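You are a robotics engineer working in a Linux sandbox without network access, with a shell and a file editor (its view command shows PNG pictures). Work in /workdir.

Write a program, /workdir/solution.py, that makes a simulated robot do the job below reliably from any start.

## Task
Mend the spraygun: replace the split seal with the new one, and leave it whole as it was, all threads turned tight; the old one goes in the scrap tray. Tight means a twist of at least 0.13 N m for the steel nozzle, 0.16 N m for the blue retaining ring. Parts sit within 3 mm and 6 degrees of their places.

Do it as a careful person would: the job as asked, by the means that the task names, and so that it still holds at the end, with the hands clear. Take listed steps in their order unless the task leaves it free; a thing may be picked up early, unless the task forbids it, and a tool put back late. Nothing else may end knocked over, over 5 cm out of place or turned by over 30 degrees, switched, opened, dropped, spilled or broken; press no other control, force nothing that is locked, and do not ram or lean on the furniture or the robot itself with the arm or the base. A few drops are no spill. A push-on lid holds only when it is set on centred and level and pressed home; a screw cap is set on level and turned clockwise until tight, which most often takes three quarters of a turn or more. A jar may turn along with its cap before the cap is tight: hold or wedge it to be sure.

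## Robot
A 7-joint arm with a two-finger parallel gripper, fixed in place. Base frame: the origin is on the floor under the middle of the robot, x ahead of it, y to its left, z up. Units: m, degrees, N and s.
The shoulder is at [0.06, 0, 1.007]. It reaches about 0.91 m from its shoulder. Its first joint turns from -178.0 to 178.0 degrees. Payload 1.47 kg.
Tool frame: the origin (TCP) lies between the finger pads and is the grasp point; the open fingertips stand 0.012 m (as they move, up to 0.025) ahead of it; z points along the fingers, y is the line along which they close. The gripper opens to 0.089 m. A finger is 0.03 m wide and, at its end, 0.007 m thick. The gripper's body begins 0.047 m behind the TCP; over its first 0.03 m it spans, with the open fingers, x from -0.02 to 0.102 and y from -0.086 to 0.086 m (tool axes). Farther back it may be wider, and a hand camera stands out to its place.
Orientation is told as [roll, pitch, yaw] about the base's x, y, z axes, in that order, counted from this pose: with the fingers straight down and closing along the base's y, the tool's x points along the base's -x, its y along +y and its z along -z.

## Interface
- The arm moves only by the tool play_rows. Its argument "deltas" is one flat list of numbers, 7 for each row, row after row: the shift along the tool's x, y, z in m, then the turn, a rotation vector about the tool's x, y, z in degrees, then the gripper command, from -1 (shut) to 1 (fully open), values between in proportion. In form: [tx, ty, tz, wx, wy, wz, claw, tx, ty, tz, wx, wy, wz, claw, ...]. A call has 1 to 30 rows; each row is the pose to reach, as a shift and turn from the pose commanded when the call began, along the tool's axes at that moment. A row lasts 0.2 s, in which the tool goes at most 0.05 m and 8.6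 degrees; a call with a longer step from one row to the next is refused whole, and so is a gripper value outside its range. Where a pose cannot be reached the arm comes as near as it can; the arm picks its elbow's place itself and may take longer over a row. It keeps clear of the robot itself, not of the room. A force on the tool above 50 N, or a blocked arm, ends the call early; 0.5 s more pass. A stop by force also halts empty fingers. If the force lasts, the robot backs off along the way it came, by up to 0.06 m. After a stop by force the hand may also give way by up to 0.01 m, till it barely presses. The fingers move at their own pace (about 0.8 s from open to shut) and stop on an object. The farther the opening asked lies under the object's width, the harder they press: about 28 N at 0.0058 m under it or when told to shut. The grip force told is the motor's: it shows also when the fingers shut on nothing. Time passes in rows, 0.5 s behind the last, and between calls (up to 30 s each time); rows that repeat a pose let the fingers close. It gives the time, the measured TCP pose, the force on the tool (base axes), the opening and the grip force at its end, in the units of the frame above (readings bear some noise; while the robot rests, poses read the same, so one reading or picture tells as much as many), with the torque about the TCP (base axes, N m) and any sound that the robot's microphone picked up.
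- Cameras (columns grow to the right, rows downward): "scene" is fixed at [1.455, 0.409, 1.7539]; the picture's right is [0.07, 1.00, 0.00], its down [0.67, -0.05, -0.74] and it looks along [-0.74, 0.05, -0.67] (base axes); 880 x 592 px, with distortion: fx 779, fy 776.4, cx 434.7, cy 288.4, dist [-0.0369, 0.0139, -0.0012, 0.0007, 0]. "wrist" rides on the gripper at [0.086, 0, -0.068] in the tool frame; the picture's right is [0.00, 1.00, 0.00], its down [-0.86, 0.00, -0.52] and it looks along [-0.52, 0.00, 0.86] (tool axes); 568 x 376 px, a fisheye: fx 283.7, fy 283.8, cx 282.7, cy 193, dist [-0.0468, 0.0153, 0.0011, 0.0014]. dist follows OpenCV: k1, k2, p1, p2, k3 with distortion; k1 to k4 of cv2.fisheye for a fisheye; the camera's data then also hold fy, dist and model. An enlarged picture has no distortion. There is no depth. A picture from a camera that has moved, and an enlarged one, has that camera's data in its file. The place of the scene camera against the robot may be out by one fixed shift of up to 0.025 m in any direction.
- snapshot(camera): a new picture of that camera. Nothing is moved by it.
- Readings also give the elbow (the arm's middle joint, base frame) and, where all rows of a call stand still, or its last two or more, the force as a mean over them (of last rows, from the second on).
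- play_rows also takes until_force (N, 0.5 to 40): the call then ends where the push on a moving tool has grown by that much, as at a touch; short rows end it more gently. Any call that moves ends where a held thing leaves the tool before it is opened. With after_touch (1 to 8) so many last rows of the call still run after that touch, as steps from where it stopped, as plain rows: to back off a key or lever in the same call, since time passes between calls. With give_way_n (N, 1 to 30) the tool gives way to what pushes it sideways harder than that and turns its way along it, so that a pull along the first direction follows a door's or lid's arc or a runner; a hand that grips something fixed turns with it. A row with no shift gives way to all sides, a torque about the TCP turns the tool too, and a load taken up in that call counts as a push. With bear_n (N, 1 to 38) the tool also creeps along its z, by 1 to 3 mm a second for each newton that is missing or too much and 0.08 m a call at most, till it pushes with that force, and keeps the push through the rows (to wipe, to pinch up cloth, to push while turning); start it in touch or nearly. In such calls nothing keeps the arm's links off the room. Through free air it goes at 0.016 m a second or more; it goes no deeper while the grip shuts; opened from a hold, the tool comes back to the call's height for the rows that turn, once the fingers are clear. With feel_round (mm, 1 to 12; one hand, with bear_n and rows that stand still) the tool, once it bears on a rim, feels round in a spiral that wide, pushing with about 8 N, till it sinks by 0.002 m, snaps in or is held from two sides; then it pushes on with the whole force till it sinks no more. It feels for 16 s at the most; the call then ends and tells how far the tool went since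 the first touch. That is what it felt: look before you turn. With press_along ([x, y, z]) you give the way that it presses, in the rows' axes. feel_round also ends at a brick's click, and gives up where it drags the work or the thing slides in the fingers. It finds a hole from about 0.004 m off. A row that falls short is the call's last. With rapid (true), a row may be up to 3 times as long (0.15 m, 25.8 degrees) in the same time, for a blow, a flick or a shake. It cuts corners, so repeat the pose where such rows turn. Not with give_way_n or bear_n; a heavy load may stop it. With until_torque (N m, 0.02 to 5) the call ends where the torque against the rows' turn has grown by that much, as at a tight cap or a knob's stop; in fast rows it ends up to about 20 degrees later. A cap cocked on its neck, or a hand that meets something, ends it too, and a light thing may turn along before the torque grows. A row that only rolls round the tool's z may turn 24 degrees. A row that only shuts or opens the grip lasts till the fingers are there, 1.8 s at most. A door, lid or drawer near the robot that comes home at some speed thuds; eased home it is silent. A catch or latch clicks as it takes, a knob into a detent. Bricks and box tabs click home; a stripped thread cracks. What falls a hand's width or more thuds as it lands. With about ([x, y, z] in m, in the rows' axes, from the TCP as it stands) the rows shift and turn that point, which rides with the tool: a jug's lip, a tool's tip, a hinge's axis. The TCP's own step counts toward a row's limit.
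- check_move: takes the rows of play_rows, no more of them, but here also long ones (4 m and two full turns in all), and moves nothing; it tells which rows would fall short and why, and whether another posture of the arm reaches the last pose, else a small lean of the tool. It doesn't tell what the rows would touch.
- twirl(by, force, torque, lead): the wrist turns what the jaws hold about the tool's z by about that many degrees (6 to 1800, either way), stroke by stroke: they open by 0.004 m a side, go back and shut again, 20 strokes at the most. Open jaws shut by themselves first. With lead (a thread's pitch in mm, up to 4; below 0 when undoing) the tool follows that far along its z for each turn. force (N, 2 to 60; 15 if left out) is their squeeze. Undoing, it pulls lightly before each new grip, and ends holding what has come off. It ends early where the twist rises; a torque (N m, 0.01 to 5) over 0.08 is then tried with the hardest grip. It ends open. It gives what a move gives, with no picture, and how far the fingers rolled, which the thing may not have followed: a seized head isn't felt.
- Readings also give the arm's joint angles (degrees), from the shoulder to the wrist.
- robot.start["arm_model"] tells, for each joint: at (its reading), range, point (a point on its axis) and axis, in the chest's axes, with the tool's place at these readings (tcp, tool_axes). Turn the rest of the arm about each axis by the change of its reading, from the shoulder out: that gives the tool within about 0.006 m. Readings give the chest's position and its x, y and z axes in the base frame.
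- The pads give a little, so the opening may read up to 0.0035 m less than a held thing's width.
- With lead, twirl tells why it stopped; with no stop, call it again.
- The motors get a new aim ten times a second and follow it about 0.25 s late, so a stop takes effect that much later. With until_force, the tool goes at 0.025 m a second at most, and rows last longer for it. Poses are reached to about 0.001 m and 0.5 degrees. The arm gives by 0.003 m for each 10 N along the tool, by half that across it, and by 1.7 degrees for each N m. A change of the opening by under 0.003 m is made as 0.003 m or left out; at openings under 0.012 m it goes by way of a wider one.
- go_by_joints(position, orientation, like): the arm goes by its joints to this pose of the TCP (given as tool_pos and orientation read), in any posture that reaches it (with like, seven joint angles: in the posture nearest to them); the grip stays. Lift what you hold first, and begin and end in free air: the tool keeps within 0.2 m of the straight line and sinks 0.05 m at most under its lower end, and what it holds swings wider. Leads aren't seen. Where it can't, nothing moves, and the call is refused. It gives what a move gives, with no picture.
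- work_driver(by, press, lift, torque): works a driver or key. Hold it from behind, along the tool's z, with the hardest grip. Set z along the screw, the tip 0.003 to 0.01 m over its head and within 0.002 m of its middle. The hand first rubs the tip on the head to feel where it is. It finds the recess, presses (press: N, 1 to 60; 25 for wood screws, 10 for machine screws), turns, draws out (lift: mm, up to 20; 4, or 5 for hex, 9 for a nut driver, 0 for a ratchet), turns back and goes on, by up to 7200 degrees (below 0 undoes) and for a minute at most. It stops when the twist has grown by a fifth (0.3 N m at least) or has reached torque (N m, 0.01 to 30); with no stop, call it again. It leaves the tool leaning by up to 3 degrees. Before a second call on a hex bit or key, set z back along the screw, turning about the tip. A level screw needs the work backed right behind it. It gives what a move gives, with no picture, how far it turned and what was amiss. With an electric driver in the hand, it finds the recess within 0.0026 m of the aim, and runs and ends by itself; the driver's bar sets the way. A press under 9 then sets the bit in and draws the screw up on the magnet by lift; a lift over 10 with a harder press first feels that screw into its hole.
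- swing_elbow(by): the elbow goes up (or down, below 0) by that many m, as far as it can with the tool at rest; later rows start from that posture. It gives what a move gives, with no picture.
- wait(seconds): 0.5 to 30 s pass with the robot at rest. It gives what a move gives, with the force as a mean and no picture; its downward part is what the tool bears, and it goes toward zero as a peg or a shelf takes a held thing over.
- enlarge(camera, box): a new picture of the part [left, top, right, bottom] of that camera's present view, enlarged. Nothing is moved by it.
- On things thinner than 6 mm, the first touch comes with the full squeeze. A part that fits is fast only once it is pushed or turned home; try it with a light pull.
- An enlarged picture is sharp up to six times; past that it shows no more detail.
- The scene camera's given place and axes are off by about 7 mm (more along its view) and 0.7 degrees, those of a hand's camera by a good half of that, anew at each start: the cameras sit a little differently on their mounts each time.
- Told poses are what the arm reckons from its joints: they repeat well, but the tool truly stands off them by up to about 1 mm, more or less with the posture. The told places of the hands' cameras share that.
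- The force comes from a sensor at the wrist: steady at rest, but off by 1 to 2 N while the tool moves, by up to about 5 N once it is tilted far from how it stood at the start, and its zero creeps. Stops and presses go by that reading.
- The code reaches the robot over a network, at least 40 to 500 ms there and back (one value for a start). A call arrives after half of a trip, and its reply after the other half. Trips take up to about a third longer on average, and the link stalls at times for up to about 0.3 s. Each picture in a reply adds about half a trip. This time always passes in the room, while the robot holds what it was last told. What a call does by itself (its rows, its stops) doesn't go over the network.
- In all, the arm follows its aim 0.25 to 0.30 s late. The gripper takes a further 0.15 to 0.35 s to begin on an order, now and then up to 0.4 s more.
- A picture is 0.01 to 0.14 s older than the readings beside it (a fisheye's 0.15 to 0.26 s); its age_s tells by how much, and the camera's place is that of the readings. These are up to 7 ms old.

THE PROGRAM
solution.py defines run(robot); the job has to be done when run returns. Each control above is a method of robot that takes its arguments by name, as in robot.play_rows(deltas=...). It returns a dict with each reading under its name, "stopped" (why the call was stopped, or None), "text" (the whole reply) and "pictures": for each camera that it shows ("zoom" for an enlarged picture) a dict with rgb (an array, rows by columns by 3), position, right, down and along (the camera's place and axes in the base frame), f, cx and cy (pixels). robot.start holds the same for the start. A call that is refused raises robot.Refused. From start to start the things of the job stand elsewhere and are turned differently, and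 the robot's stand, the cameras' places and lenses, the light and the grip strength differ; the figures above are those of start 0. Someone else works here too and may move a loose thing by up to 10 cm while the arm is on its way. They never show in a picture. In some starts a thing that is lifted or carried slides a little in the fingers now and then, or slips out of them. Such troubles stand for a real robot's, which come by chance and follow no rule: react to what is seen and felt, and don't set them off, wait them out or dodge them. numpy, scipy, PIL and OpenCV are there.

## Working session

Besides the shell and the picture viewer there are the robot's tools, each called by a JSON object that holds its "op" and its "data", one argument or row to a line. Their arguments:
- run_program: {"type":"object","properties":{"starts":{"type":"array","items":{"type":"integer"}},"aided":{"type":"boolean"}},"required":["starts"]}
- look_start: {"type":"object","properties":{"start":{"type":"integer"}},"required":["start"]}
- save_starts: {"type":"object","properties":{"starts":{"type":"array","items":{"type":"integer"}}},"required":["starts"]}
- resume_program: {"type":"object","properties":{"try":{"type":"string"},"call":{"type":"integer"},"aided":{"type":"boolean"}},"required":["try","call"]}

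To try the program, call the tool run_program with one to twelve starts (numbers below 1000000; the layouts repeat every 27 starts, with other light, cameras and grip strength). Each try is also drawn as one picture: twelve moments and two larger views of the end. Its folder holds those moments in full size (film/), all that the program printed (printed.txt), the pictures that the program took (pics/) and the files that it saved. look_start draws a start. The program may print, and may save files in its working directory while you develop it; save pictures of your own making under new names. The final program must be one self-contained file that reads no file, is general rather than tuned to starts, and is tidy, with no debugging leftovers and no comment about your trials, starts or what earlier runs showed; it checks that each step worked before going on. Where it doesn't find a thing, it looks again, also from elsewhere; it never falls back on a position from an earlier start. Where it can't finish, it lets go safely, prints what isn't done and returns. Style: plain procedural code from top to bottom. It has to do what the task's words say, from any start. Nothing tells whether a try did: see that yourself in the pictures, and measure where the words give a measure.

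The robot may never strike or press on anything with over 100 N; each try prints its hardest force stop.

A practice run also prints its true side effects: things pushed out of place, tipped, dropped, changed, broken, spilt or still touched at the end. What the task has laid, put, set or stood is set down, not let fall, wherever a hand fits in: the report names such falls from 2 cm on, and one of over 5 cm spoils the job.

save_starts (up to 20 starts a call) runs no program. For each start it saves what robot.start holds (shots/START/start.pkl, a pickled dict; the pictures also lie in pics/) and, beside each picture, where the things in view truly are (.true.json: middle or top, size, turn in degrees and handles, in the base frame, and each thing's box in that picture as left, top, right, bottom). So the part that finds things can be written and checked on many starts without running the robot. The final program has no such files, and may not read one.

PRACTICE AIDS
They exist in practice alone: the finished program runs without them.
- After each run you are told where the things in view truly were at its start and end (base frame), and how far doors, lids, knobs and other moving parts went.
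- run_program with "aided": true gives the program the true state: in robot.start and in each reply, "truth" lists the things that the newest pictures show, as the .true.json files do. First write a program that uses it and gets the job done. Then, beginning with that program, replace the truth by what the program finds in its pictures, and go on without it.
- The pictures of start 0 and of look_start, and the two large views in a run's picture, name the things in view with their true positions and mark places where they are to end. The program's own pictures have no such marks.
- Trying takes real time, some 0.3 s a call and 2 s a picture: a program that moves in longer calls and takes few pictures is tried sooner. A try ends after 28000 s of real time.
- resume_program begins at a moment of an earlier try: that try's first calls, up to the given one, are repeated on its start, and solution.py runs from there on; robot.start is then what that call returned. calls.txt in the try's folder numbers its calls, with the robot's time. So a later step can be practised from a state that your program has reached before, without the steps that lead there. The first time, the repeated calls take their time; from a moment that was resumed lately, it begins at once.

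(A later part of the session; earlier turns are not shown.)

```bash
cd /workdir && ls && wc -l src/*.py
```

```text
build.sh
devlib.py
ed.py
lg.sh
mk.sh
mont.py
pics
runs
shots
show.sh
solution.py
src
start0
t1.py
t10.py
t2.py
t3.py
t4.py
t5.py
t6.py
t7.py
t8.py
t9.py
v
vt.py
   86 src/p1_head.py
   57 src/p2_camera.py
  193 src/p3_fit.py
  121 src/p4_colour.py
  159 src/p5_arm.py
  143 src/p6_plan.py
  203 src/p7_survey.py
  306 src/p8_steps.py
   37 src/z_dbg.py
 1305 total
```

```bash
cd /workdir && cat src/p1_head.py src/p2_camera.py src/p3_fit.py
```

```text
"""Replaces the split seal of a spraygun that stands nose up in its holder.

The nose comes apart as ring, cap, nozzle, baffle and seal, and goes together the other way round.
Things are found by their colours and then measured by fitting their outlines to enlarged pictures.
Lengths are in metres; angles are in degrees, except in poses and in the camera's mount error.
"""
from types import SimpleNamespace

import cv2
import numpy as np
from scipy import ndimage
from scipy.optimize import least_squares
from scipy.spatial.transform import Rotation

UP = np.array([0.0, 0.0, 1.0])

# Each part has
#   drums (radius, foot, top) and rims (radius, height): its outline; face: a circle on its top face;
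#   tint: its red, blue and brightness against the bench, if even; width and hold: where the fingers take it;
#   seat: the height of its foot over that of the fitted ring; clear: how far over its seat it is free of the gun;
#   and a thread (pitch in mm, length, least twist in N m) or the angle after which its looks repeat.
RING = dict(name='retaining ring', drums=[(0.02455, 0, 0.033)], rims=[(0.0166, 0.033)], face=(0.0206, 0.033),
            tint=(-0.43, 0.5, -0.25), width=0.049, hold=(0.006, 0.033), seat=0.0, clear=0.065,
            pitch=1.5, thread=0.0052, least_twist=0.16)
CAP = dict(name='air cap', drums=[(0.019, 0, 0.003), (0.016, 0.003, 0.0242)], rims=[(0.00465, 0.0242)],
           face=(0.011, 0.0242), tint=(0.02, -0.32, 0.0), width=0.032, hold=(0.0075, 0.0242), seat=0.026, clear=0.026,
           repeat=180)
NOZZLE = dict(name='nozzle', drums=[(0.01158, 0, 0.012)], rims=[(0.0085, 0.012), (0.00305, 0.0235)], face=(0.0098, 0.012),
              tint=(-0.14, 0.19, 0.1), width=0.023, hold=(0.0018, 0.012), seat=0.026, clear=0.012,
              pitch=1.0, thread=0.003, least_twist=0.13)
BAFFLE = dict(name='baffle', drums=[(0.017, 0, 0.010)], rims=[(0.0065, 0.010)], face=(0.0145, 0.010),
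              tint=(-0.13, 0.21, -0.55), width=0.034, hold=(0.0015, 0.010), seat=0.016, clear=0.022, repeat=45)
OLD_SEAL = dict(name='old seal', drums=[(0.015, 0, 0.008)], rims=[(0.0065, 0.008)], face=(0.011, 0.008),
                tint=None, width=0.030, hold=(0.0013, 0.008), seat=0.008, clear=0.030)
NEW_SEAL = dict(OLD_SEAL, name='new seal', tint=(-0.57, -0.13, 0.05))
PARTS = (RING, CAP, NOZZLE, BAFFLE, OLD_SEAL, NEW_SEAL)
NOSE = dict(drums=RING['drums'] + [(0.016, 0.033, 0.0502)], rims=RING['rims'] + [(0.00465, 0.0502)])

# The gun and its holder as boxes (x from, x to, half width, top) over the bench, with the handle along -x.
GUN_BOXES = ((-0.05, 0.05, 0.045, 0.008), (-0.013, 0.013, 0.072, 0.012), (-0.146, -0.12, 0.007, 0.042),
             (-0.126, -0.07, 0.011, 0.059), (-0.07, 0.0, 0.011, 0.067), (-0.102, -0.06, 0.008, 0.087),
             (-0.06, 0.047, 0.008, 0.099), (0.025, 0.047, 0.022, 0.066), (-0.025, 0.025, 0.025, 0.19))
RING_OVER_BENCH = 0.127
TRAY = dict(half=(0.045, 0.055), rim=0.022, floor=0.004, tint=(0.47, 0.15, -0.4))
TINT_WEIGHTS = np.array([1, 1, 0.3])

SHOULDER = np.array([0.06, 0.0, 1.007])
ARM_LENGTH, HAND_LENGTH, WRIST_OFFSET = 0.641, 0.2467, 0.076
FULL_OPENING = 0.089
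TRAVEL_HEIGHT = 0.108
CELL, LEVEL, MAP_CELLS, TALL = 0.0025, 0.005, 289, 0.3


class Trouble(Exception):
    """The job cannot go on."""


class Slip(Exception):
    """The part has left the fingers."""


def unit(v):
    return v / (np.linalg.norm(v, axis=-1, keepdims=True) + 1e-12)


def ramp(value, low, high):
    """0 at low, 1 at high, and level beyond them."""
    return np.clip((value - low) / (high - low), 0, 1)


def wrapped(angle, period=360):
    return (angle + period / 2) % period - period / 2


def turn_about_up(angle):
    return Rotation.from_euler('z', angle, degrees=True).as_matrix()


def circle(radius, height, count=16):
    a = np.linspace(0, 2 * np.pi, count, endpoint=False)
    return np.column_stack([radius * np.cos(a), radius * np.sin(a), np.full(count, height)])


def lattice(*ticks):
    """All combinations of these ticks, one to a row."""
    return np.stack(np.meshgrid(*ticks, indexing='ij'), -1).reshape(-1, len(ticks))
# ---------------------------------------------------------------- cameras

def make_view(picture, correction=None):
    """A picture with its camera's place and axes; correction is the measured error of the mount."""
    axes = np.column_stack([picture['right'], picture['down'], picture['along']]).astype(float)
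    view = dict(picture, told_axes=axes, told_place=np.array(picture['position'], float))
    view['log'] = np.log(picture['rgb'].astype(np.float32) + 12)
    return corrected(view, np.zeros(6) if correction is None else correction)


def corrected(view, correction):
    return dict(view, place=view['told_place'] + view['told_axes'] @ correction[:3],
                axes=view['told_axes'] @ Rotation.from_rotvec(correction[3:]).as_matrix())


def project(view, points):
    """Pixels of points of the base frame; what lies behind the camera goes far outside."""
    q = (np.asarray(points, float) - view['place']) @ view['axes']
    depth = np.maximum(q[..., 2], 1e-4)
    x, y = q[..., 0] / depth, q[..., 1] / depth
    r2 = x * x + y * y
    k = view.get('dist')
    if view.get('model') == 'fisheye':
        r = np.sqrt(r2) + 1e-12
        a = np.arctan(r)
        s = a * a
        gain = a * (1 + s * (k[0] + s * (k[1] + s * (k[2] + s * k[3])))) / r
        x, y = x * gain, y * gain
    elif k is not None:
        r2 = np.minimum(r2, 4)
        gain = 1 + r2 * (k[0] + r2 * (k[1] + r2 * k[4]))
        x, y = (x * gain + 2 * k[2] * x * y + k[3] * (r2 + 2 * x * x),
                y * gain + 2 * k[3] * x * y + k[2] * (r2 + 2 * y * y))
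    pixels = np.stack([view['cx'] + view['f'] * x, view['cy'] + view.get('fy', view['f']) * y], -1)
    return np.where(q[..., 2:] > 0.005, pixels, -1e4)


def rays(view, pixels):
    """Unit directions, in the base frame, through these pixels."""
    matrix = np.array([[view['f'], 0, view['cx']], [0, view.get('fy', view['f']), view['cy']], [0, 0, 1.0]])
    pixels = np.asarray(pixels, float).reshape(-1, 1, 2)
    undo = cv2.fisheye.undistortPoints if view.get('model') == 'fisheye' else cv2.undistortPoints
    flat = undo(pixels, matrix, np.array(view.get('dist', np.zeros(4)), float)).reshape(-1, 2)
    return unit(np.column_stack([flat, np.ones(len(flat))]) @ view['axes'].T)


def sample(image, pixels, outside=0.0):
    """The image's values at these pixels."""
    flat = np.clip(pixels, -9, 9000).reshape(-1, 2).astype(np.float32)
    padded = np.vstack([flat, np.zeros((-len(flat) % 512, 2), np.float32)]).reshape(-1, 512, 2)
    got = cv2.remap(image, padded, None, cv2.INTER_LINEAR, borderValue=(outside,) * 4)
    return got.reshape((-1,) + image.shape[2:])[:len(flat)].reshape(pixels.shape[:-1] + image.shape[2:])


def in_picture(view, pixels, margin=2):
    height, width = view['rgb'].shape[:2]
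    return np.all((pixels >= margin) & (pixels < [width - 1 - margin, height - 1 - margin]), -1)
# ---------------------------------------------------------------- outlines of turned parts

def frame_of(pose):
    """A pose is the middle of a part's foot and its lean as a rotation vector about base x and y."""
    return Rotation.from_rotvec([pose[3], pose[4], 0]).as_matrix()


def placed(pose, points):
    return points @ frame_of(pose).T + pose[:3]


def outline(shape, pose, view, blocks=()):
    """The shape's edges that the camera sees, as points and tangents in the shape's own frame."""
    eye = (view['place'] - pose[:3]) @ frame_of(pose)
    points, tangents = [], []
    for r, z in shape['rims'] + [(r, z) for r, low, high in shape['drums'] for z in (low, high)]:
        a = np.linspace(0, 2 * np.pi, int(12 + r * 3600), endpoint=False)
        points.append(np.column_stack([r * np.cos(a), r * np.sin(a), np.full(len(a), z)]))
        tangents.append(np.column_stack([-np.sin(a), np.cos(a), 0 * a]))
    for r, low, high in shape['drums']:
        if np.hypot(eye[0], eye[1]) > 1.2 * r:
            z = np.arange(low + 0.0015, high - 0.001, 0.002)
            for side in (-1, 1):
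                a = np.arctan2(eye[1], eye[0]) + side * np.arccos(r / np.hypot(eye[0], eye[1]))
                points.append(np.column_stack([np.full(len(z), r * np.cos(a)), np.full(len(z), r * np.sin(a)), z]))
                tangents.append(np.tile([0, 0, 1.0], (len(z), 1)))
    points, tangents = np.vstack(points), np.vstack(tangents)
    sight = points[:, None] + unit(eye - points)[:, None] * np.arange(0.0007, 0.07, 0.0007)[:, None]
    radius = np.hypot(sight[..., 0], sight[..., 1])
    hidden = np.zeros(len(points), bool)
    for r, low, high in shape['drums']:
        hidden |= ((radius < r - 0.0001) & (sight[..., 2] > low) & (sight[..., 2] < high)).any(1)
    for centre, axes, half in blocks:
        hidden |= (np.abs((placed(pose, sight) - centre) @ axes) < half).all(2).any(1)
    seen = ~hidden & in_picture(view, project(view, placed(pose, points)), 4)
    return points[seen], tangents[seen]


def edge_normals(view, points, tangents):
    pixels = project(view, points)
    along = unit(project(view, points + 1e-4 * tangents) - pixels)
    return pixels, np.stack([-along[..., 1], along[..., 0]], -1).astype(np.float32)


def pixel_size(view, point):
    """Pixels per metre at this point."""
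    return view['f'] / max(0.02, (point - view['place']) @ view['axes'][:, 2])


def edge_scores(view, points, tangents, blur):
    """How well each of many sets of outline points lies on edges of the picture, from 0 to 1."""
    sigma = max(0.7, blur * pixel_size(view, points.mean((0, 1))))
    smooth = cv2.GaussianBlur(view['log'], (0, 0), sigma)
    pixels, normals = edge_normals(view, points, tangents)
    slopes = [sample(cv2.Sobel(smooth, -1, 1 - i, i, scale=sigma / 8), pixels) * normals[..., i, None] for i in (0, 1)]
    strength = np.linalg.norm(slopes[0] + slopes[1], axis=-1)
    return (strength / (strength + 0.05)).mean(1)


def find_edges(view, pose, points, tangents, reach):
    """For each outline point the nearest clear edge across it: its pixel, the normal and a weight."""
    pixels, normals = edge_normals(view, placed(pose, points), tangents @ frame_of(pose).T)
    span = max(2.5, reach * pixel_size(view, pose[:3]))
    steps = np.arange(-np.ceil(span) - 1, np.ceil(span) + 1.1, 0.5)
    sideways = np.column_stack([normals[:, 1], -normals[:, 0]])
    probes = pixels[:, None] + normals[:, None] * steps[:, None]
    profile = np.mean([sample(view['log'], probes + k * sideways[:, None]) for k in (-3, -1.5, 0, 1.5, 3)], 0)
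    slope = np.linalg.norm(ndimage.gaussian_filter1d(profile, 2.0, axis=1, order=1, mode='nearest'), axis=2) * 2
    peak = (slope[:, 1:-1] >= slope[:, :-2]) & (slope[:, 1:-1] > slope[:, 2:])
    merit = np.sqrt(slope[:, 1:-1]) * peak * np.exp(-(steps[1:-1] / span) ** 2)
    row, best = np.arange(len(points)), merit.argmax(1) + 1
    before, top, after = slope[row, best - 1], slope[row, best], slope[row, best + 1]
    offset = steps[best] + 0.25 * np.clip((before - after) / np.minimum(before - 2 * top + after, -1e-9), -1, 1)
    weight = np.clip((top - 0.012) / 0.03, 0, 1) * (merit.max(1) > 0) * in_picture(view, pixels, span)
    return pixels + normals * offset[:, None], normals, weight


def edge_gaps(view, pose, points, edges):
    """The distances, in metres at the part, of the outline from the edges found."""
    pixels, normals, _ = edges
    return ((project(view, placed(pose, points)) - pixels) * normals).sum(1) / pixel_size(view, pose[:3])


def agreement(view, pose, points, tangents):
    """The share of the outline that lies right on an edge."""
    edges = find_edges(view, pose, points, tangents, 0.0006)
    limit = max(0.0003, 0.8 / pixel_size(view, pose[:3]))
    return float(np.mean((np.abs(edge_gaps(view, pose, points, edges)) < limit) & (edges[2] > 0.1)))


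def grid_shifts(directions, reaches, steps):
    """Shifts on a grid along these directions."""
    ticks = [np.arange(-int(r / s), int(r / s) + 1) * s for r, s in zip(reaches, steps)]
    return lattice(*ticks) @ np.asarray(directions, float)


def slide(view, shape, pose, shifts, blur, blocks=()):
    """The pose after the shift that lays the outline best on the picture's edges."""
    points, tangents = outline(shape, pose, view, blocks)
    if len(points) < 20:
        return pose
    thin = max(1, len(points) // 140)
    scores = edge_scores(view, placed(pose, points[::thin]) + shifts[:, None], tangents[::thin] @ frame_of(pose).T, blur)
    return pose + np.r_[shifts[scores.argmax()], 0, 0]


def robust(errors, mild=False):
    """Errors squeezed so that a stray edge counts for little."""
    size = 2 * (np.sqrt(1 + errors ** 2) - 1) if mild else np.log1p(errors ** 2)
    return np.sign(errors) * np.sqrt(size)


def fit_pose(views, shape, pose, freedom, blocks=()):
    """Fits the outline to the pictures; each row of freedom is a likely change of the pose.

    Gives the pose and the share of its outline that lies on edges."""
    freedom = np.asarray(freedom, float)
    x = np.zeros(len(freedom))
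    for reach in (0.0015, 0.001, 0.0006, 0.0004):
        now = pose + x @ freedom
        lines = [outline(shape, now, v, blocks) for v in views]
        if min(len(points) for points, _ in lines) < 20:
            return now, 0.0
        edges = [find_edges(v, now, *line, reach) for v, line in zip(views, lines)]

        def misfit(y):
            gaps = [edge_gaps(v, pose + y @ freedom, line[0], e) * np.sqrt(e[2]) for v, line, e in zip(views, lines, edges)]
            return np.r_[robust(np.concatenate(gaps) / (0.3 * reach)), y]

        x = least_squares(misfit, x, max_nfev=20).x
    now = pose + x @ freedom
    return now, float(np.mean([agreement(v, now, *line) for v, line in zip(views, lines)]))


def fit_mount(views, shape, pose, height_doubt):
    """Fits the place of an upright shape and the wrist camera's mount error to views from several sides."""
    spread = np.r_[0.02, 0.02, height_doubt, 0.004, 0.004, 0.004, 0.01, 0.01, 0.01]
    x = np.zeros(9)

    def state(y):
        return pose + np.r_[(y * spread)[:3], 0, 0], [corrected(v, (y * spread)[3:]) for v in views]

    for reach in (None, 0.001, 0.0006, 0.0004):
        now, seen = state(x)
        first = reach is None
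        if first:
            reach, alone = 0.0005, [locate_alone(v, shape, now)[0] for v in seen]
        else:
            alone = [now] * len(seen)
        lines = [outline(shape, p, v) for v, p in zip(seen, alone)]
        if min(len(points) for points, _ in lines) < 20:
            return now, np.zeros(6), 0.0
        edges = [find_edges(v, p, *line, reach) for v, p, line in zip(seen, alone, lines)]

        def misfit(y):
            there, cameras = state(y)
            gaps = [edge_gaps(v, there, line[0], e) * np.sqrt(e[2]) for v, line, e in zip(cameras, lines, edges)]
            return np.r_[robust(np.concatenate(gaps) / (0.3 * reach), first), 2.5 * y]

        x = least_squares(misfit, x, max_nfev=40).x
    now, seen = state(x)
    return now, (x * spread)[3:], float(np.mean([agreement(v, now, *line) for v, line in zip(seen, lines)]))


def locate_alone(view, shape, pose, reach=0.014):
    """The upright shape's place as one picture shows it, searched across and along the line of sight."""
    sight = unit(pose[:3] - view['place'])
    right = unit(np.cross(view['axes'][:, 1], sight))
    ways = np.array([right, np.cross(sight, right), sight])
    far = np.linalg.norm(pose[:3] - view['place'])
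    pose = slide(view, shape, pose, grid_shifts(ways, (reach, reach, 0.17 * far), (0.001, 0.001, 0.04 * far)), 0.0007)
    return fit_pose([view], shape, pose, np.column_stack([ways * [[0.004], [0.004], [0.05 * far]], np.zeros((3, 2))]))


def marks_of(part):
    """The edges, as points and tangents, that show how the cap (its horns) or the baffle (its dots) is turned."""
    if part is CAP:
        side = np.linspace(-0.002, 0.002, 5)
        points = np.vstack([lattice(0.0105 + side, [-0.0036, 0.0036], [0.035]), lattice([0.0071, 0.0139], side, [0.035])])
        tangents = np.repeat(np.eye(3)[:2], 10, axis=0)
    else:
        points, tangents = circle(0.0012, 0.010, 8) + [0.0122, 0, 0], np.cross(UP, circle(1, 0, 8))
    turns = [turn_about_up(angle).T for angle in range(0, 360, part['repeat'])]
    return np.vstack([points @ turn for turn in turns]), np.vstack([tangents @ turn for turn in turns])


def spin_of(views, part, pose):
    """How the part is turned about its axis, as far as its symmetry shows."""
    spins = np.arange(0, part['repeat'], 0.5)
    turns = np.array([turn_about_up(spin).T for spin in spins])
    points, tangents = marks_of(part)
    scores = sum(edge_scores(view, pose[:3] + points @ turns, tangents @ turns, 0.0004) for view in views)
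    return spins[ndimage.gaussian_filter1d(scores, 8, mode='wrap').argmax()]
```

```bash
cd /workdir && cat src/p4_colour.py src/p5_arm.py src/p6_plan.py
```

```text
# ---------------------------------------------------------------- colours

def tints(view, points):
    """Red and blue against green, and brightness, where these points show; not a number outside the picture."""
    pixels = project(view, points)
    red, green, blue = np.moveaxis(sample(cv2.GaussianBlur(view['log'], (0, 0), 0.7), pixels), -1, 0)
    values = np.stack([red - green, blue - green, green], -1)
    return np.where((in_picture(view, pixels) & (green > 2.7))[..., None], values, np.nan)


def nose_scores(view, places):
    """How much each place looks like the foot of a blue ring with a brass cap on it, from 0 to 1."""
    front = unit((view['place'] - places) * [1, 1, 0])
    basis = np.stack([front, np.cross(UP, front), np.tile(UP, (len(places), 1))], 1)
    near = circle(1, 0)[[12, 13, 14, 15, 0, 1, 2, 3, 4]]
    ring = np.vstack([near * 0.021 + 0.031 * UP, near[2:7:2] * 0.023 + 0.02 * UP])
    cap = circle(0.011, 0.049, 8)
    beside = np.vstack([lattice([0], [-0.031, 0.031], [0.01, 0.022, 0.034]), [0.026, 0, -0.012]])
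    seen = np.nan_to_num(tints(view, places[:, None] + np.vstack([ring, cap, beside]) @ basis))
    on_ring, on_cap, outside = np.split(seen[..., 1] - seen[..., 0], [len(ring), len(ring) + len(cap)], axis=1)
    level, cast = on_ring.mean(1, keepdims=True), np.median(view['log'][..., 2] - view['log'][..., 0])
    return (ramp(on_ring - cast, 0.1, 0.5).mean(1) * ramp(level - on_cap, 0.3, 1.0).mean(1)
            * ramp(level - outside, 0.0, 0.35).mean(1))


def nose_candidates(view):
    """Places within the arm's reach where the picture may show the gun's nose, the likeliest first."""
    blueness = cv2.GaussianBlur(view['log'][..., 2] - view['log'][..., 0], (0, 0), 1)
    rows, columns = np.nonzero(blueness[::2, ::2] > np.median(blueness) + 0.25)
    if not len(rows):
        return []
    sights = rays(view, 2 * np.column_stack([columns, rows]))
    best, places = np.zeros(len(sights)), np.zeros((len(sights), 3))
    for far in np.geomspace(0.15, 2.2, 34):
        feet = view['place'] + sights * far + unit(sights * [1, 1, 0]) * 0.021 - 0.025 * UP
        within = np.flatnonzero(reach_to_spare(feet + 0.1 * UP, -UP) > -0.08)
        if len(within):
            scores = nose_scores(view, feet[within])
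            better = scores > best[within]
            best[within[better]], places[within[better]] = scores[better], feet[within[better]]
    return [places[i] for i in peaks(sights, best, 0.2, 0.07)]


def peaks(points, scores, least, apart, most=3):
    """The indices of the best points that lie this far apart."""
    found = []
    while len(found) < most and scores.max() > least:
        found.append(scores.argmax())
        scores = np.where(np.linalg.norm(points - points[found[-1]], axis=1) < apart, 0, scores)
    return found


def against_bench(view, points):
    return tints(view, points) - view['bench']


def likeness(seen, tint):
    """1 where a tint against the bench is this one, 0 where it is the bench's or some other."""
    own, plain, size = (np.linalg.norm(v * TINT_WEIGHTS, axis=-1) for v in (seen - tint, seen, tint))
    return np.nan_to_num(ramp(plain - own, -0.03, 0.08) * ramp(own / size, 1.1, 0.65))


def wood_likeness(seen):
    return ramp(np.hypot(seen[..., 0], seen[..., 1]), 0.14, 0.08) * ramp(np.abs(seen[..., 2]), 0.7, 0.5)


def colour_fits(view, part, pose):
    """Whether the part's top face, in this pose, has its colour; the mottled old seal must only not be green."""
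    seen = against_bench(view, placed(pose, circle(*part['face'], 32)))
    if part is OLD_SEAL:
        return likeness(seen, NEW_SEAL['tint']).mean() < 0.25
    return likeness(seen, part['tint']).mean() > 0.25


def stands_out(seen):
    """1 where a map of tints differs from its surroundings."""
    levels = np.clip(np.nan_to_num(seen) * TINT_WEIGHTS * 170 + 128, 0, 255).astype(np.uint8)
    return ramp(np.linalg.norm(levels - cv2.medianBlur(levels, 27).astype(float), axis=-1) / 170, 0.04, 0.09)


def ring_mean(image, radius):
    """The mean of a map of the bench along a circle about each cell."""
    ticks = np.arange(-20, 21) * CELL
    kernel = ramp(np.abs(np.hypot(*np.meshgrid(ticks, ticks)) - radius), CELL, 0)
    return cv2.filter2D(image, -1, kernel / kernel.sum())


def part_scores(job, view, part):
    """How much the part seems to stand on each cell of the bench, from 0 to 1."""
    radius, height = part['face']
    seen = against_bench(view, job.cells + height * UP)
    like = likeness(seen, part['tint']) if part['tint'] else stands_out(seen)
    return ring_mean(like, radius) * (1 - ring_mean(like, part['drums'][-1][0] + 0.006 + 0.25 * height)) * job.bench


def find_tray(job, views):
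    """The red tray's middle and heading, or None if these views do not show all of it."""
    red = np.max([likeness(against_bench(v, job.cells + TRAY['rim'] * UP), TRAY['tint']) for v in views], 0)
    labels, count = ndimage.label(ndimage.binary_opening((red > 0.5) & job.bench, iterations=2))
    for label in range(1, count + 1):
        middle, sides, angle = cv2.minAreaRect((job.cells[labels == label][:, :2] * 1000).astype(np.float32))
        if np.abs(np.sort(sides) / 2000 - TRAY['half']).max() < 0.011:
            return np.r_[np.array(middle) / 1000, job.cells[0, 0, 2]], angle + (90 if sides[0] > sides[1] else 0)
    return None


def gun_heading(job, views):
    """The direction that points away from the gun's handle."""
    along = np.linspace(0.04, 0.12, 17)[:, None]
    handle = along * [-1, 0, -0.11] + [0, 0, 0.066]
    trigger = along[:12] * [-1, 0, -0.2] + [0, 0, 0.098]
    edge = np.vstack([lattice([-1, 1], np.linspace(-0.9, 0.9, 8), [1]), lattice([-0.9, -0.7, -0.5, 0.5, 0.7, 0.9], [-1, 1], [1])])
    solid = np.vstack([handle, trigger, edge * [0.047, 0.042, 0.007]])
    headings = np.arange(0, 360, 1.0)
    turns = np.array([turn_about_up(heading).T for heading in headings])
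    scores = 0
    for view in views:
        inside, outside = (np.nan_to_num(wood_likeness(against_bench(view, job.gun - RING_OVER_BENCH * UP + points @ turns)), nan=0.5)
                           for points in (solid, edge * [0.054, 0.049, 0.004]))
        scores = scores + outside.sum(1) - inside.sum(1)
    return headings[ndimage.gaussian_filter1d(scores, 2, mode='wrap').argmax()]
# ---------------------------------------------------------------- the arm

def tool_axes(yaw, lean=0.0):
    """The fingers point down, or lean by so much toward the camera's side."""
    return turn_about_up(yaw) @ np.diag([-1.0, 1, -1]) @ Rotation.from_euler('y', lean, degrees=True).as_matrix()


def fingertip_reach(opening):
    """How far the fingertips stand ahead of the TCP."""
    return np.interp(opening, [0, 0.023, 0.035, 0.05, 0.07, 0.089], [0.0243, 0.0252, 0.0246, 0.0229, 0.0186, 0.0123])


def reach_to_spare(places, along):
    """How much of the arm's length is left with the TCP at these places and the fingers pointing along."""
    flange = places - HAND_LENGTH * along - SHOULDER
    outward = unit(flange - (flange * along).sum(-1, keepdims=True) * along)
    return ARM_LENGTH - np.linalg.norm(flange - WRIST_OFFSET * outward, axis=-1)


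def within_reach(place, along=-UP):
    """This place, drawn in toward the robot as far as needed."""
    while reach_to_spare(place, along) < 0 and np.linalg.norm((place - SHOULDER)[:2]) > 0.3:
        place = place - 0.002 * unit((place - SHOULDER) * [1, 1, 0])
    return place


def azimuth(places):
    return np.degrees(np.arctan2(places[..., 1] - SHOULDER[1], places[..., 0] - SHOULDER[0]))


def take_reading(job, reply, trust=1.0):
    """Notes a reading, and draws the pose believed to be commanded toward it by this share."""
    job.reading = reply
    job.at = np.array(reply['tool_pos'])
    job.axes = Rotation.from_euler('xyz', reply['orientation'], degrees=True).as_matrix() @ tool_axes(0)
    job.aim = job.aim + trust * (job.at - job.aim)
    off = Rotation.from_matrix(job.aim_axes.T @ job.axes).as_rotvec()
    job.aim_axes = job.aim_axes @ Rotation.from_rotvec(trust * off).as_matrix()
    by_wrist = job.neutral - reply['joint angles'][6]
    job.yaw = by_wrist + wrapped(reply['orientation'][2] - by_wrist)
    dbg_reading(job, reply)  # DBG


def play(job, rows, **options):
    """Plays rows of a shift and a turn with the present grip, and tells whether they ran to their end."""
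    deltas = np.column_stack([rows, np.full(len(rows), job.claw)])
    reply = job.robot.play_rows(deltas=deltas.ravel().tolist(), **options)
    through = not reply['stopped'] and 'out of reach' not in reply['text']
    job.aim = job.aim + job.aim_axes @ rows[-1, :3]
    job.aim_axes = job.aim_axes @ Rotation.from_rotvec(rows[-1, 3:], degrees=True).as_matrix()
    small = np.linalg.norm(rows[-1, :3]) < 0.04 and np.linalg.norm(rows[-1, 3:]) < 20
    astray = not through or np.linalg.norm(job.aim - reply['tool_pos']) > 0.0015
    take_reading(job, reply, 1.0 if astray else 0.3 if small else 0.7)
    if job.hold and not grips(job, job.hold.part):
        job.hold = None
        raise Slip
    return through


def grips(job, part):
    return -0.004 < job.reading['opening'] - part['width'] < 0.0025


def move(job, place, axes=None, step=0.03, **options):
    """Goes to this pose in a straight line, and tells whether it got there without a stop."""
    axes = job.aim_axes if axes is None else axes
    while True:
        turn = Rotation.from_matrix(job.aim_axes.T @ axes).as_rotvec(degrees=True)
        way = np.r_[(place - job.aim) @ job.aim_axes, turn]
        count = int(np.ceil(max(np.linalg.norm(way[:3]) / step, np.linalg.norm(turn) / 7, 1)))
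        shares = np.minimum(np.arange(1, min(count + 1, 30) + 1) / count, 1)
        through = play(job, shares[:, None] * way, **options)
        if not through or count <= 30:
            return through


def travel(job, place, axes=None):
    """Goes through free air."""
    for _ in range(2):
        if not move(job, place, axes) and np.linalg.norm(job.at - place) > 0.012:
            raise Trouble('the arm was held up on its way')
        if np.linalg.norm(job.at - place) < 0.0015:
            return


def roll_to(job, yaw):
    """Turns the upright tool about its own axis."""
    while abs(yaw - job.yaw) > 10:
        by = np.clip(job.yaw - yaw, -170, 170)
        count = int(np.ceil(abs(by) / 20))
        if not play(job, np.minimum(np.arange(1, count + 2) / count, 1)[:, None] * [0, 0, 0, 0, 0, by]):
            raise Trouble('the wrist was held up')


def open_to(job, opening):
    job.hold, job.claw = None, min(2 * opening / FULL_OPENING - 1, 1)
    play(job, np.zeros((1, 6)))


def close_on(job, part):
    """Shuts the fingers and tells whether they have this part's width between them."""
    job.claw = -1
    play(job, np.zeros((1, 6)))
    play(job, np.zeros((2, 6)))
    return grips(job, part)


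def rise(job):
    """Goes straight up to where the hand and what it holds clear the gun."""
    height = job.gun[2] + TRAVEL_HEIGHT
    if job.aim[2] < height - 0.004:
        travel(job, within_reach(np.r_[job.aim[:2], height], job.aim_axes[:, 2]))


def go_over(job, place, yaw, lean=0.0):
    """Goes to the travelling height over this place; wide turns are made over the gun, where there is room."""
    rise(job)
    over_gun = job.gun + TRAVEL_HEIGHT * UP
    if abs(yaw - job.yaw) > 20 or np.linalg.norm((place - job.aim)[:2]) > 0.06:
        if np.linalg.norm(over_gun - job.aim) > 0.005 or job.axes[2, 2] > -0.9995:
            travel(job, over_gun, tool_axes(job.yaw))
        roll_to(job, yaw)
    travel(job, np.r_[place[:2], over_gun[2]], tool_axes(yaw, lean))


def feel_down(job, height, force=4.0, step=0.0015):
    """Lowers the tool gently to this height, and tells whether it met something on the way."""
    return not move(job, np.r_[job.aim[:2], height], step=step, until_force=force)


# ---------------------------------------------------------------- taking pictures

def wrist_view(job, picture):
    """A view of the wrist camera, with the bench's tint in it once the bench is known."""
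    view = make_view(picture, job.correction)
    if job.wood is not None:
        seen = np.nan_to_num(tints(view, job.cells[job.bare][::5]), nan=9)
        seen = seen[np.linalg.norm(seen[:, :2] - job.wood[:2], axis=1) < 0.09]
        view['bench'] = np.median(seen, 0) if len(seen) > 15 else job.wood
    return view


def look(job):
    reply = job.robot.snapshot(camera='wrist')
    dbg_truth(job, reply)  # DBG
    return wrist_view(job, reply['pictures']['wrist'])


def look_closely(job, point, half):
    """An enlarged picture of what lies within this distance of a point."""
    lens = corrected(dict(job.lens, told_axes=job.axes @ job.lens['told_axes'],
                          told_place=job.at + job.axes @ job.lens['told_place']), job.correction)
    size = np.array(lens['rgb'].shape[1::-1])
    span = np.clip(half * lens['f'] / np.linalg.norm(point - lens['place']), 30, 150)
    middle = np.clip(project(lens, point), span, size - span)
    box = [int(edge) for edge in np.r_[middle - span, middle + span]]
    reply = job.robot.enlarge(camera='wrist', box=box)
    dbg_truth(job, reply)  # DBG
    return wrist_view(job, reply['pictures']['zoom'])
# ---------------------------------------------------------------- room for the hand

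def signed_distance(taken):
    """Each cell's distance from the taken cells, below zero among them."""
    outside, inside = (cv2.distanceTransform(mask.astype(np.uint8), cv2.DIST_L2, 5) for mask in (~taken, taken))
    return np.clip((outside - inside - 0.5) * CELL, -0.1, 0.1)


def cell_of(job, points):
    index = np.clip(np.rint((points - job.cells[0, 0])[..., :2] / CELL).astype(int), 0, MAP_CELLS - 1)
    return index[..., 0], index[..., 1]


def height_map(job, without=None):
    """How high things stand on the bench; whatever is not known by name counts as tall."""
    heights = np.where(job.clutter, TALL, 0.0)
    x, y, _ = np.moveaxis((job.cells - job.gun) @ turn_about_up(job.heading), -1, 0)
    for low, high, half, top in GUN_BOXES:
        heights = np.maximum(heights, top * ((x > low) & (x < high) & (np.abs(y) < half)))
    if job.tray:
        gap = (np.abs((job.cells - job.tray[0]) @ turn_about_up(job.tray[1]))[..., :2] - TRAY['half']).max(-1)
        heights = np.maximum(heights, TRAY['rim'] * ((gap > -0.006) & (gap < 0.001)))
    for part in PARTS:
        if part is not without and part['name'] in job.places:
            under = np.linalg.norm((job.cells - job.places[part['name']])[..., :2], axis=-1) < part['drums'][0][0]
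            heights = np.maximum(heights, under * (part['face'][1] + 0.012))
    return heights


def room_map(job, without=None):
    """For each level over the bench, the distance from whatever reaches up to it."""
    heights = height_map(job, without)
    return np.array([signed_distance(heights > max(level - 0.002, 0.001)) for level in np.arange(0, TALL, LEVEL)])


def hand_points(opening):
    """Points, in the tool's frame, on the faces with which the hand would come down on something."""
    tip, across = fingertip_reach(opening), np.linspace(-1, 1, 5)
    side = np.vstack([lattice(0.015 * across, opening / 2 + np.array([0, 0.007]), [tip]),
                      lattice(0.015 * across, opening / 2 + np.array([0.012, 0.017]), [tip - 0.007]),
                      lattice(0.02 * across, np.linspace(0.006, opening / 2 + 0.042, 6), [tip - 0.054]),
                      lattice(np.linspace(0.03, 0.104, 7), [0.01, 0.03], [-0.047]),
                      lattice(0.04 * across, np.linspace(0.007, 0.056, 5), [-0.077])])
    return np.vstack([side, side * [1, -1, 1]])


def room_for_hand(job, room, places, axes, opening):
    """The least distance between the hand or the wrist and other things, for each of these places of the TCP."""
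    points = places[:, None] + hand_points(opening) @ axes.T
    level = np.clip(((points[..., 2] - job.cells[0, 0, 2]) / LEVEL).astype(int), 0, len(room) - 1)
    wrist = places - HAND_LENGTH * axes[:, 2] + WRIST_OFFSET * unit((SHOULDER - places) * [1, 1, 0])
    return np.minimum(room[(level, *cell_of(job, points))].min(1), room[(-1, *cell_of(job, wrist))] - 0.055)


def workable(job, places, yaw, lean):
    """Whether the arm reaches these places, and the travelling height over them, with the tool turned so."""
    above = places * [1, 1, 0] + (job.gun[2] + TRAVEL_HEIGHT) * UP
    twist = wrapped(azimuth(places) - 180 - job.neutral) + job.neutral - yaw
    return (reach_to_spare(above, tool_axes(yaw, lean)[:, 2]) > 0) & (np.abs(twist) < 150)


def tool_place(hold, foot, yaw):
    """Where the TCP is when the part so held stands upright with its foot here."""
    return foot - tool_axes(yaw, hold.lean) @ hold.foot


def hold_for(part, lean=0.0, offset=0.0):
    """A way to hold a part: the tool's lean and the part's foot in the tool's frame; None if too shallow."""
    low, top = part['hold']
    height = max(low, 0.0013 + 0.015 * abs(np.sin(np.radians(lean))))
    if height - offset * np.tan(np.radians(lean)) > top - 0.0035:
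        return None
    fingertips = -offset * tool_axes(0)[:, 0] + height * UP
    foot = np.array([0, 0, fingertip_reach(part['width'])]) - fingertips @ tool_axes(0, lean)
    return SimpleNamespace(part=part, foot=foot, lean=lean, offset=offset)


def plan_grasp(job, part):
    """The hold, yaw and opening that leave the hand most room at this part; a plain hold if that will do."""
    room, foot, options = room_map(job, part), job.places[part['name']], []
    holds = [hold_for(part, lean, offset) for lean in (0, -8, 8, -16, 16) for offset in (0, -0.004, 0.004, -0.008, 0.008)]
    for hold in filter(None, holds):
        for yaw in job.neutral + np.arange(-150, 151, 7.5):
            place = tool_place(hold, foot, yaw)[None]
            if workable(job, place, yaw, hold.lean)[0]:
                for slack, cost in ((0.016, 0), (0.009, 0.002)):
                    clear = room_for_hand(job, room, place, tool_axes(yaw, hold.lean), part['width'] + slack)[0]
                    cost += 0.4 * abs(hold.offset) + 0.0004 * abs(hold.lean) + 1e-5 * abs(yaw - job.yaw)
                    options.append((min(clear, 0.005) + 0.25 * min(clear, 0.016) - cost, hold, yaw, part['width'] + slack))
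    if not options:
        raise Trouble(f"the {part['name']} lies out of reach")
    dbg(job, 'grasp', *max(options, key=lambda option: option[0]))  # DBG
    return max(options, key=lambda option: option[0])[1:]


def parking_merits(job, hold, feet, yaws):
    """How good each of these places is, with each of these yaws, for setting the held part down."""
    room, cells = room_map(job), cell_of(job, feet)
    around = room[0][cells] - hold.part['drums'][0][0]
    spread = [np.linalg.norm(feet - place, axis=1) - 0.03 for place in job.places.values()] + [around + 0.02]
    inside = signed_distance(~job.bench)[cells]
    merit = (np.minimum(around, 0.015) + 0.5 * np.minimum(np.min(spread, 0), 0.06) + np.minimum(inside, 0.05)
             + 0.2 * inside + 0.1 * np.minimum(reach_to_spare(feet + 0.22 * UP, -UP), 0.06)
             - 0.08 * np.linalg.norm((feet - job.gun)[:, :2], axis=1))
    way = job.gun + (feet - job.gun)[:, None] * np.linspace(0, 1, 12)[:, None]
    merit += np.minimum(room[(-1, *cell_of(job, way))].min(1) - 0.09, 0)
    usable = job.bare[cells] & (around > 0.005) & (inside > 0.035) & (np.linalg.norm(feet - job.tray[0], axis=1) > 0.07)
    merits = []
    for yaw in yaws:
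        places = tool_place(hold, feet, yaw)
        clear = room_for_hand(job, room, places, tool_axes(yaw, hold.lean), hold.part['width'] + 0.016)
        merits.append(np.where(usable & workable(job, places, yaw, hold.lean),
                               merit + 2 * np.minimum(clear, 0.008) + np.minimum(clear, 0.025) - 2e-5 * abs(yaw - job.yaw), -1))
    return np.array(merits)


def plan_parking(job, hold):
    """The best free place on the bench, and the yaw, for setting the held part down."""
    feet = job.cells[::4, ::4][job.bare[::4, ::4]]
    feet = feet[np.linalg.norm((feet - job.gun)[:, :2], axis=1) < 0.27]
    yaws = job.neutral + np.arange(-150, 151, 20.0)
    merits = parking_merits(job, hold, feet, yaws)
    yaw, spot = np.unravel_index(merits.argmax(), merits.shape)
    if merits.max() < 0:
        raise Trouble('there is no free place on the bench')
    dbg(job, 'parking', feet[spot], yaws[yaw], merits.max())  # DBG
    return feet[spot], yaws[yaw], merits.max()


def plan_scrapping(job, hold):
    """The yaw, and a hold that leans if the reach calls for it, for setting the held part down in the tray."""
    room, options = room_map(job), []
    for lean in (0, -10, 10):
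        leaning = SimpleNamespace(**dict(vars(hold), lean=hold.lean + lean))
        for yaw in job.neutral + np.arange(-150, 151, 7.5):
            place = tool_place(leaning, job.tray[0] + TRAY['floor'] * UP, yaw)[None]
            if workable(job, place, yaw, leaning.lean)[0]:
                clear = room_for_hand(job, room, place, tool_axes(yaw, leaning.lean), hold.part['width'] + 0.009)[0]
                options.append((min(clear, 0.01) - 0.0006 * abs(lean) - 1e-5 * abs(yaw - job.yaw), leaning, yaw))
    if not options:
        raise Trouble('the scrap tray is out of reach')
    dbg(job, 'scrapping', *max(options, key=lambda option: option[0]))  # DBG
    return max(options, key=lambda option: option[0])[1:]
```

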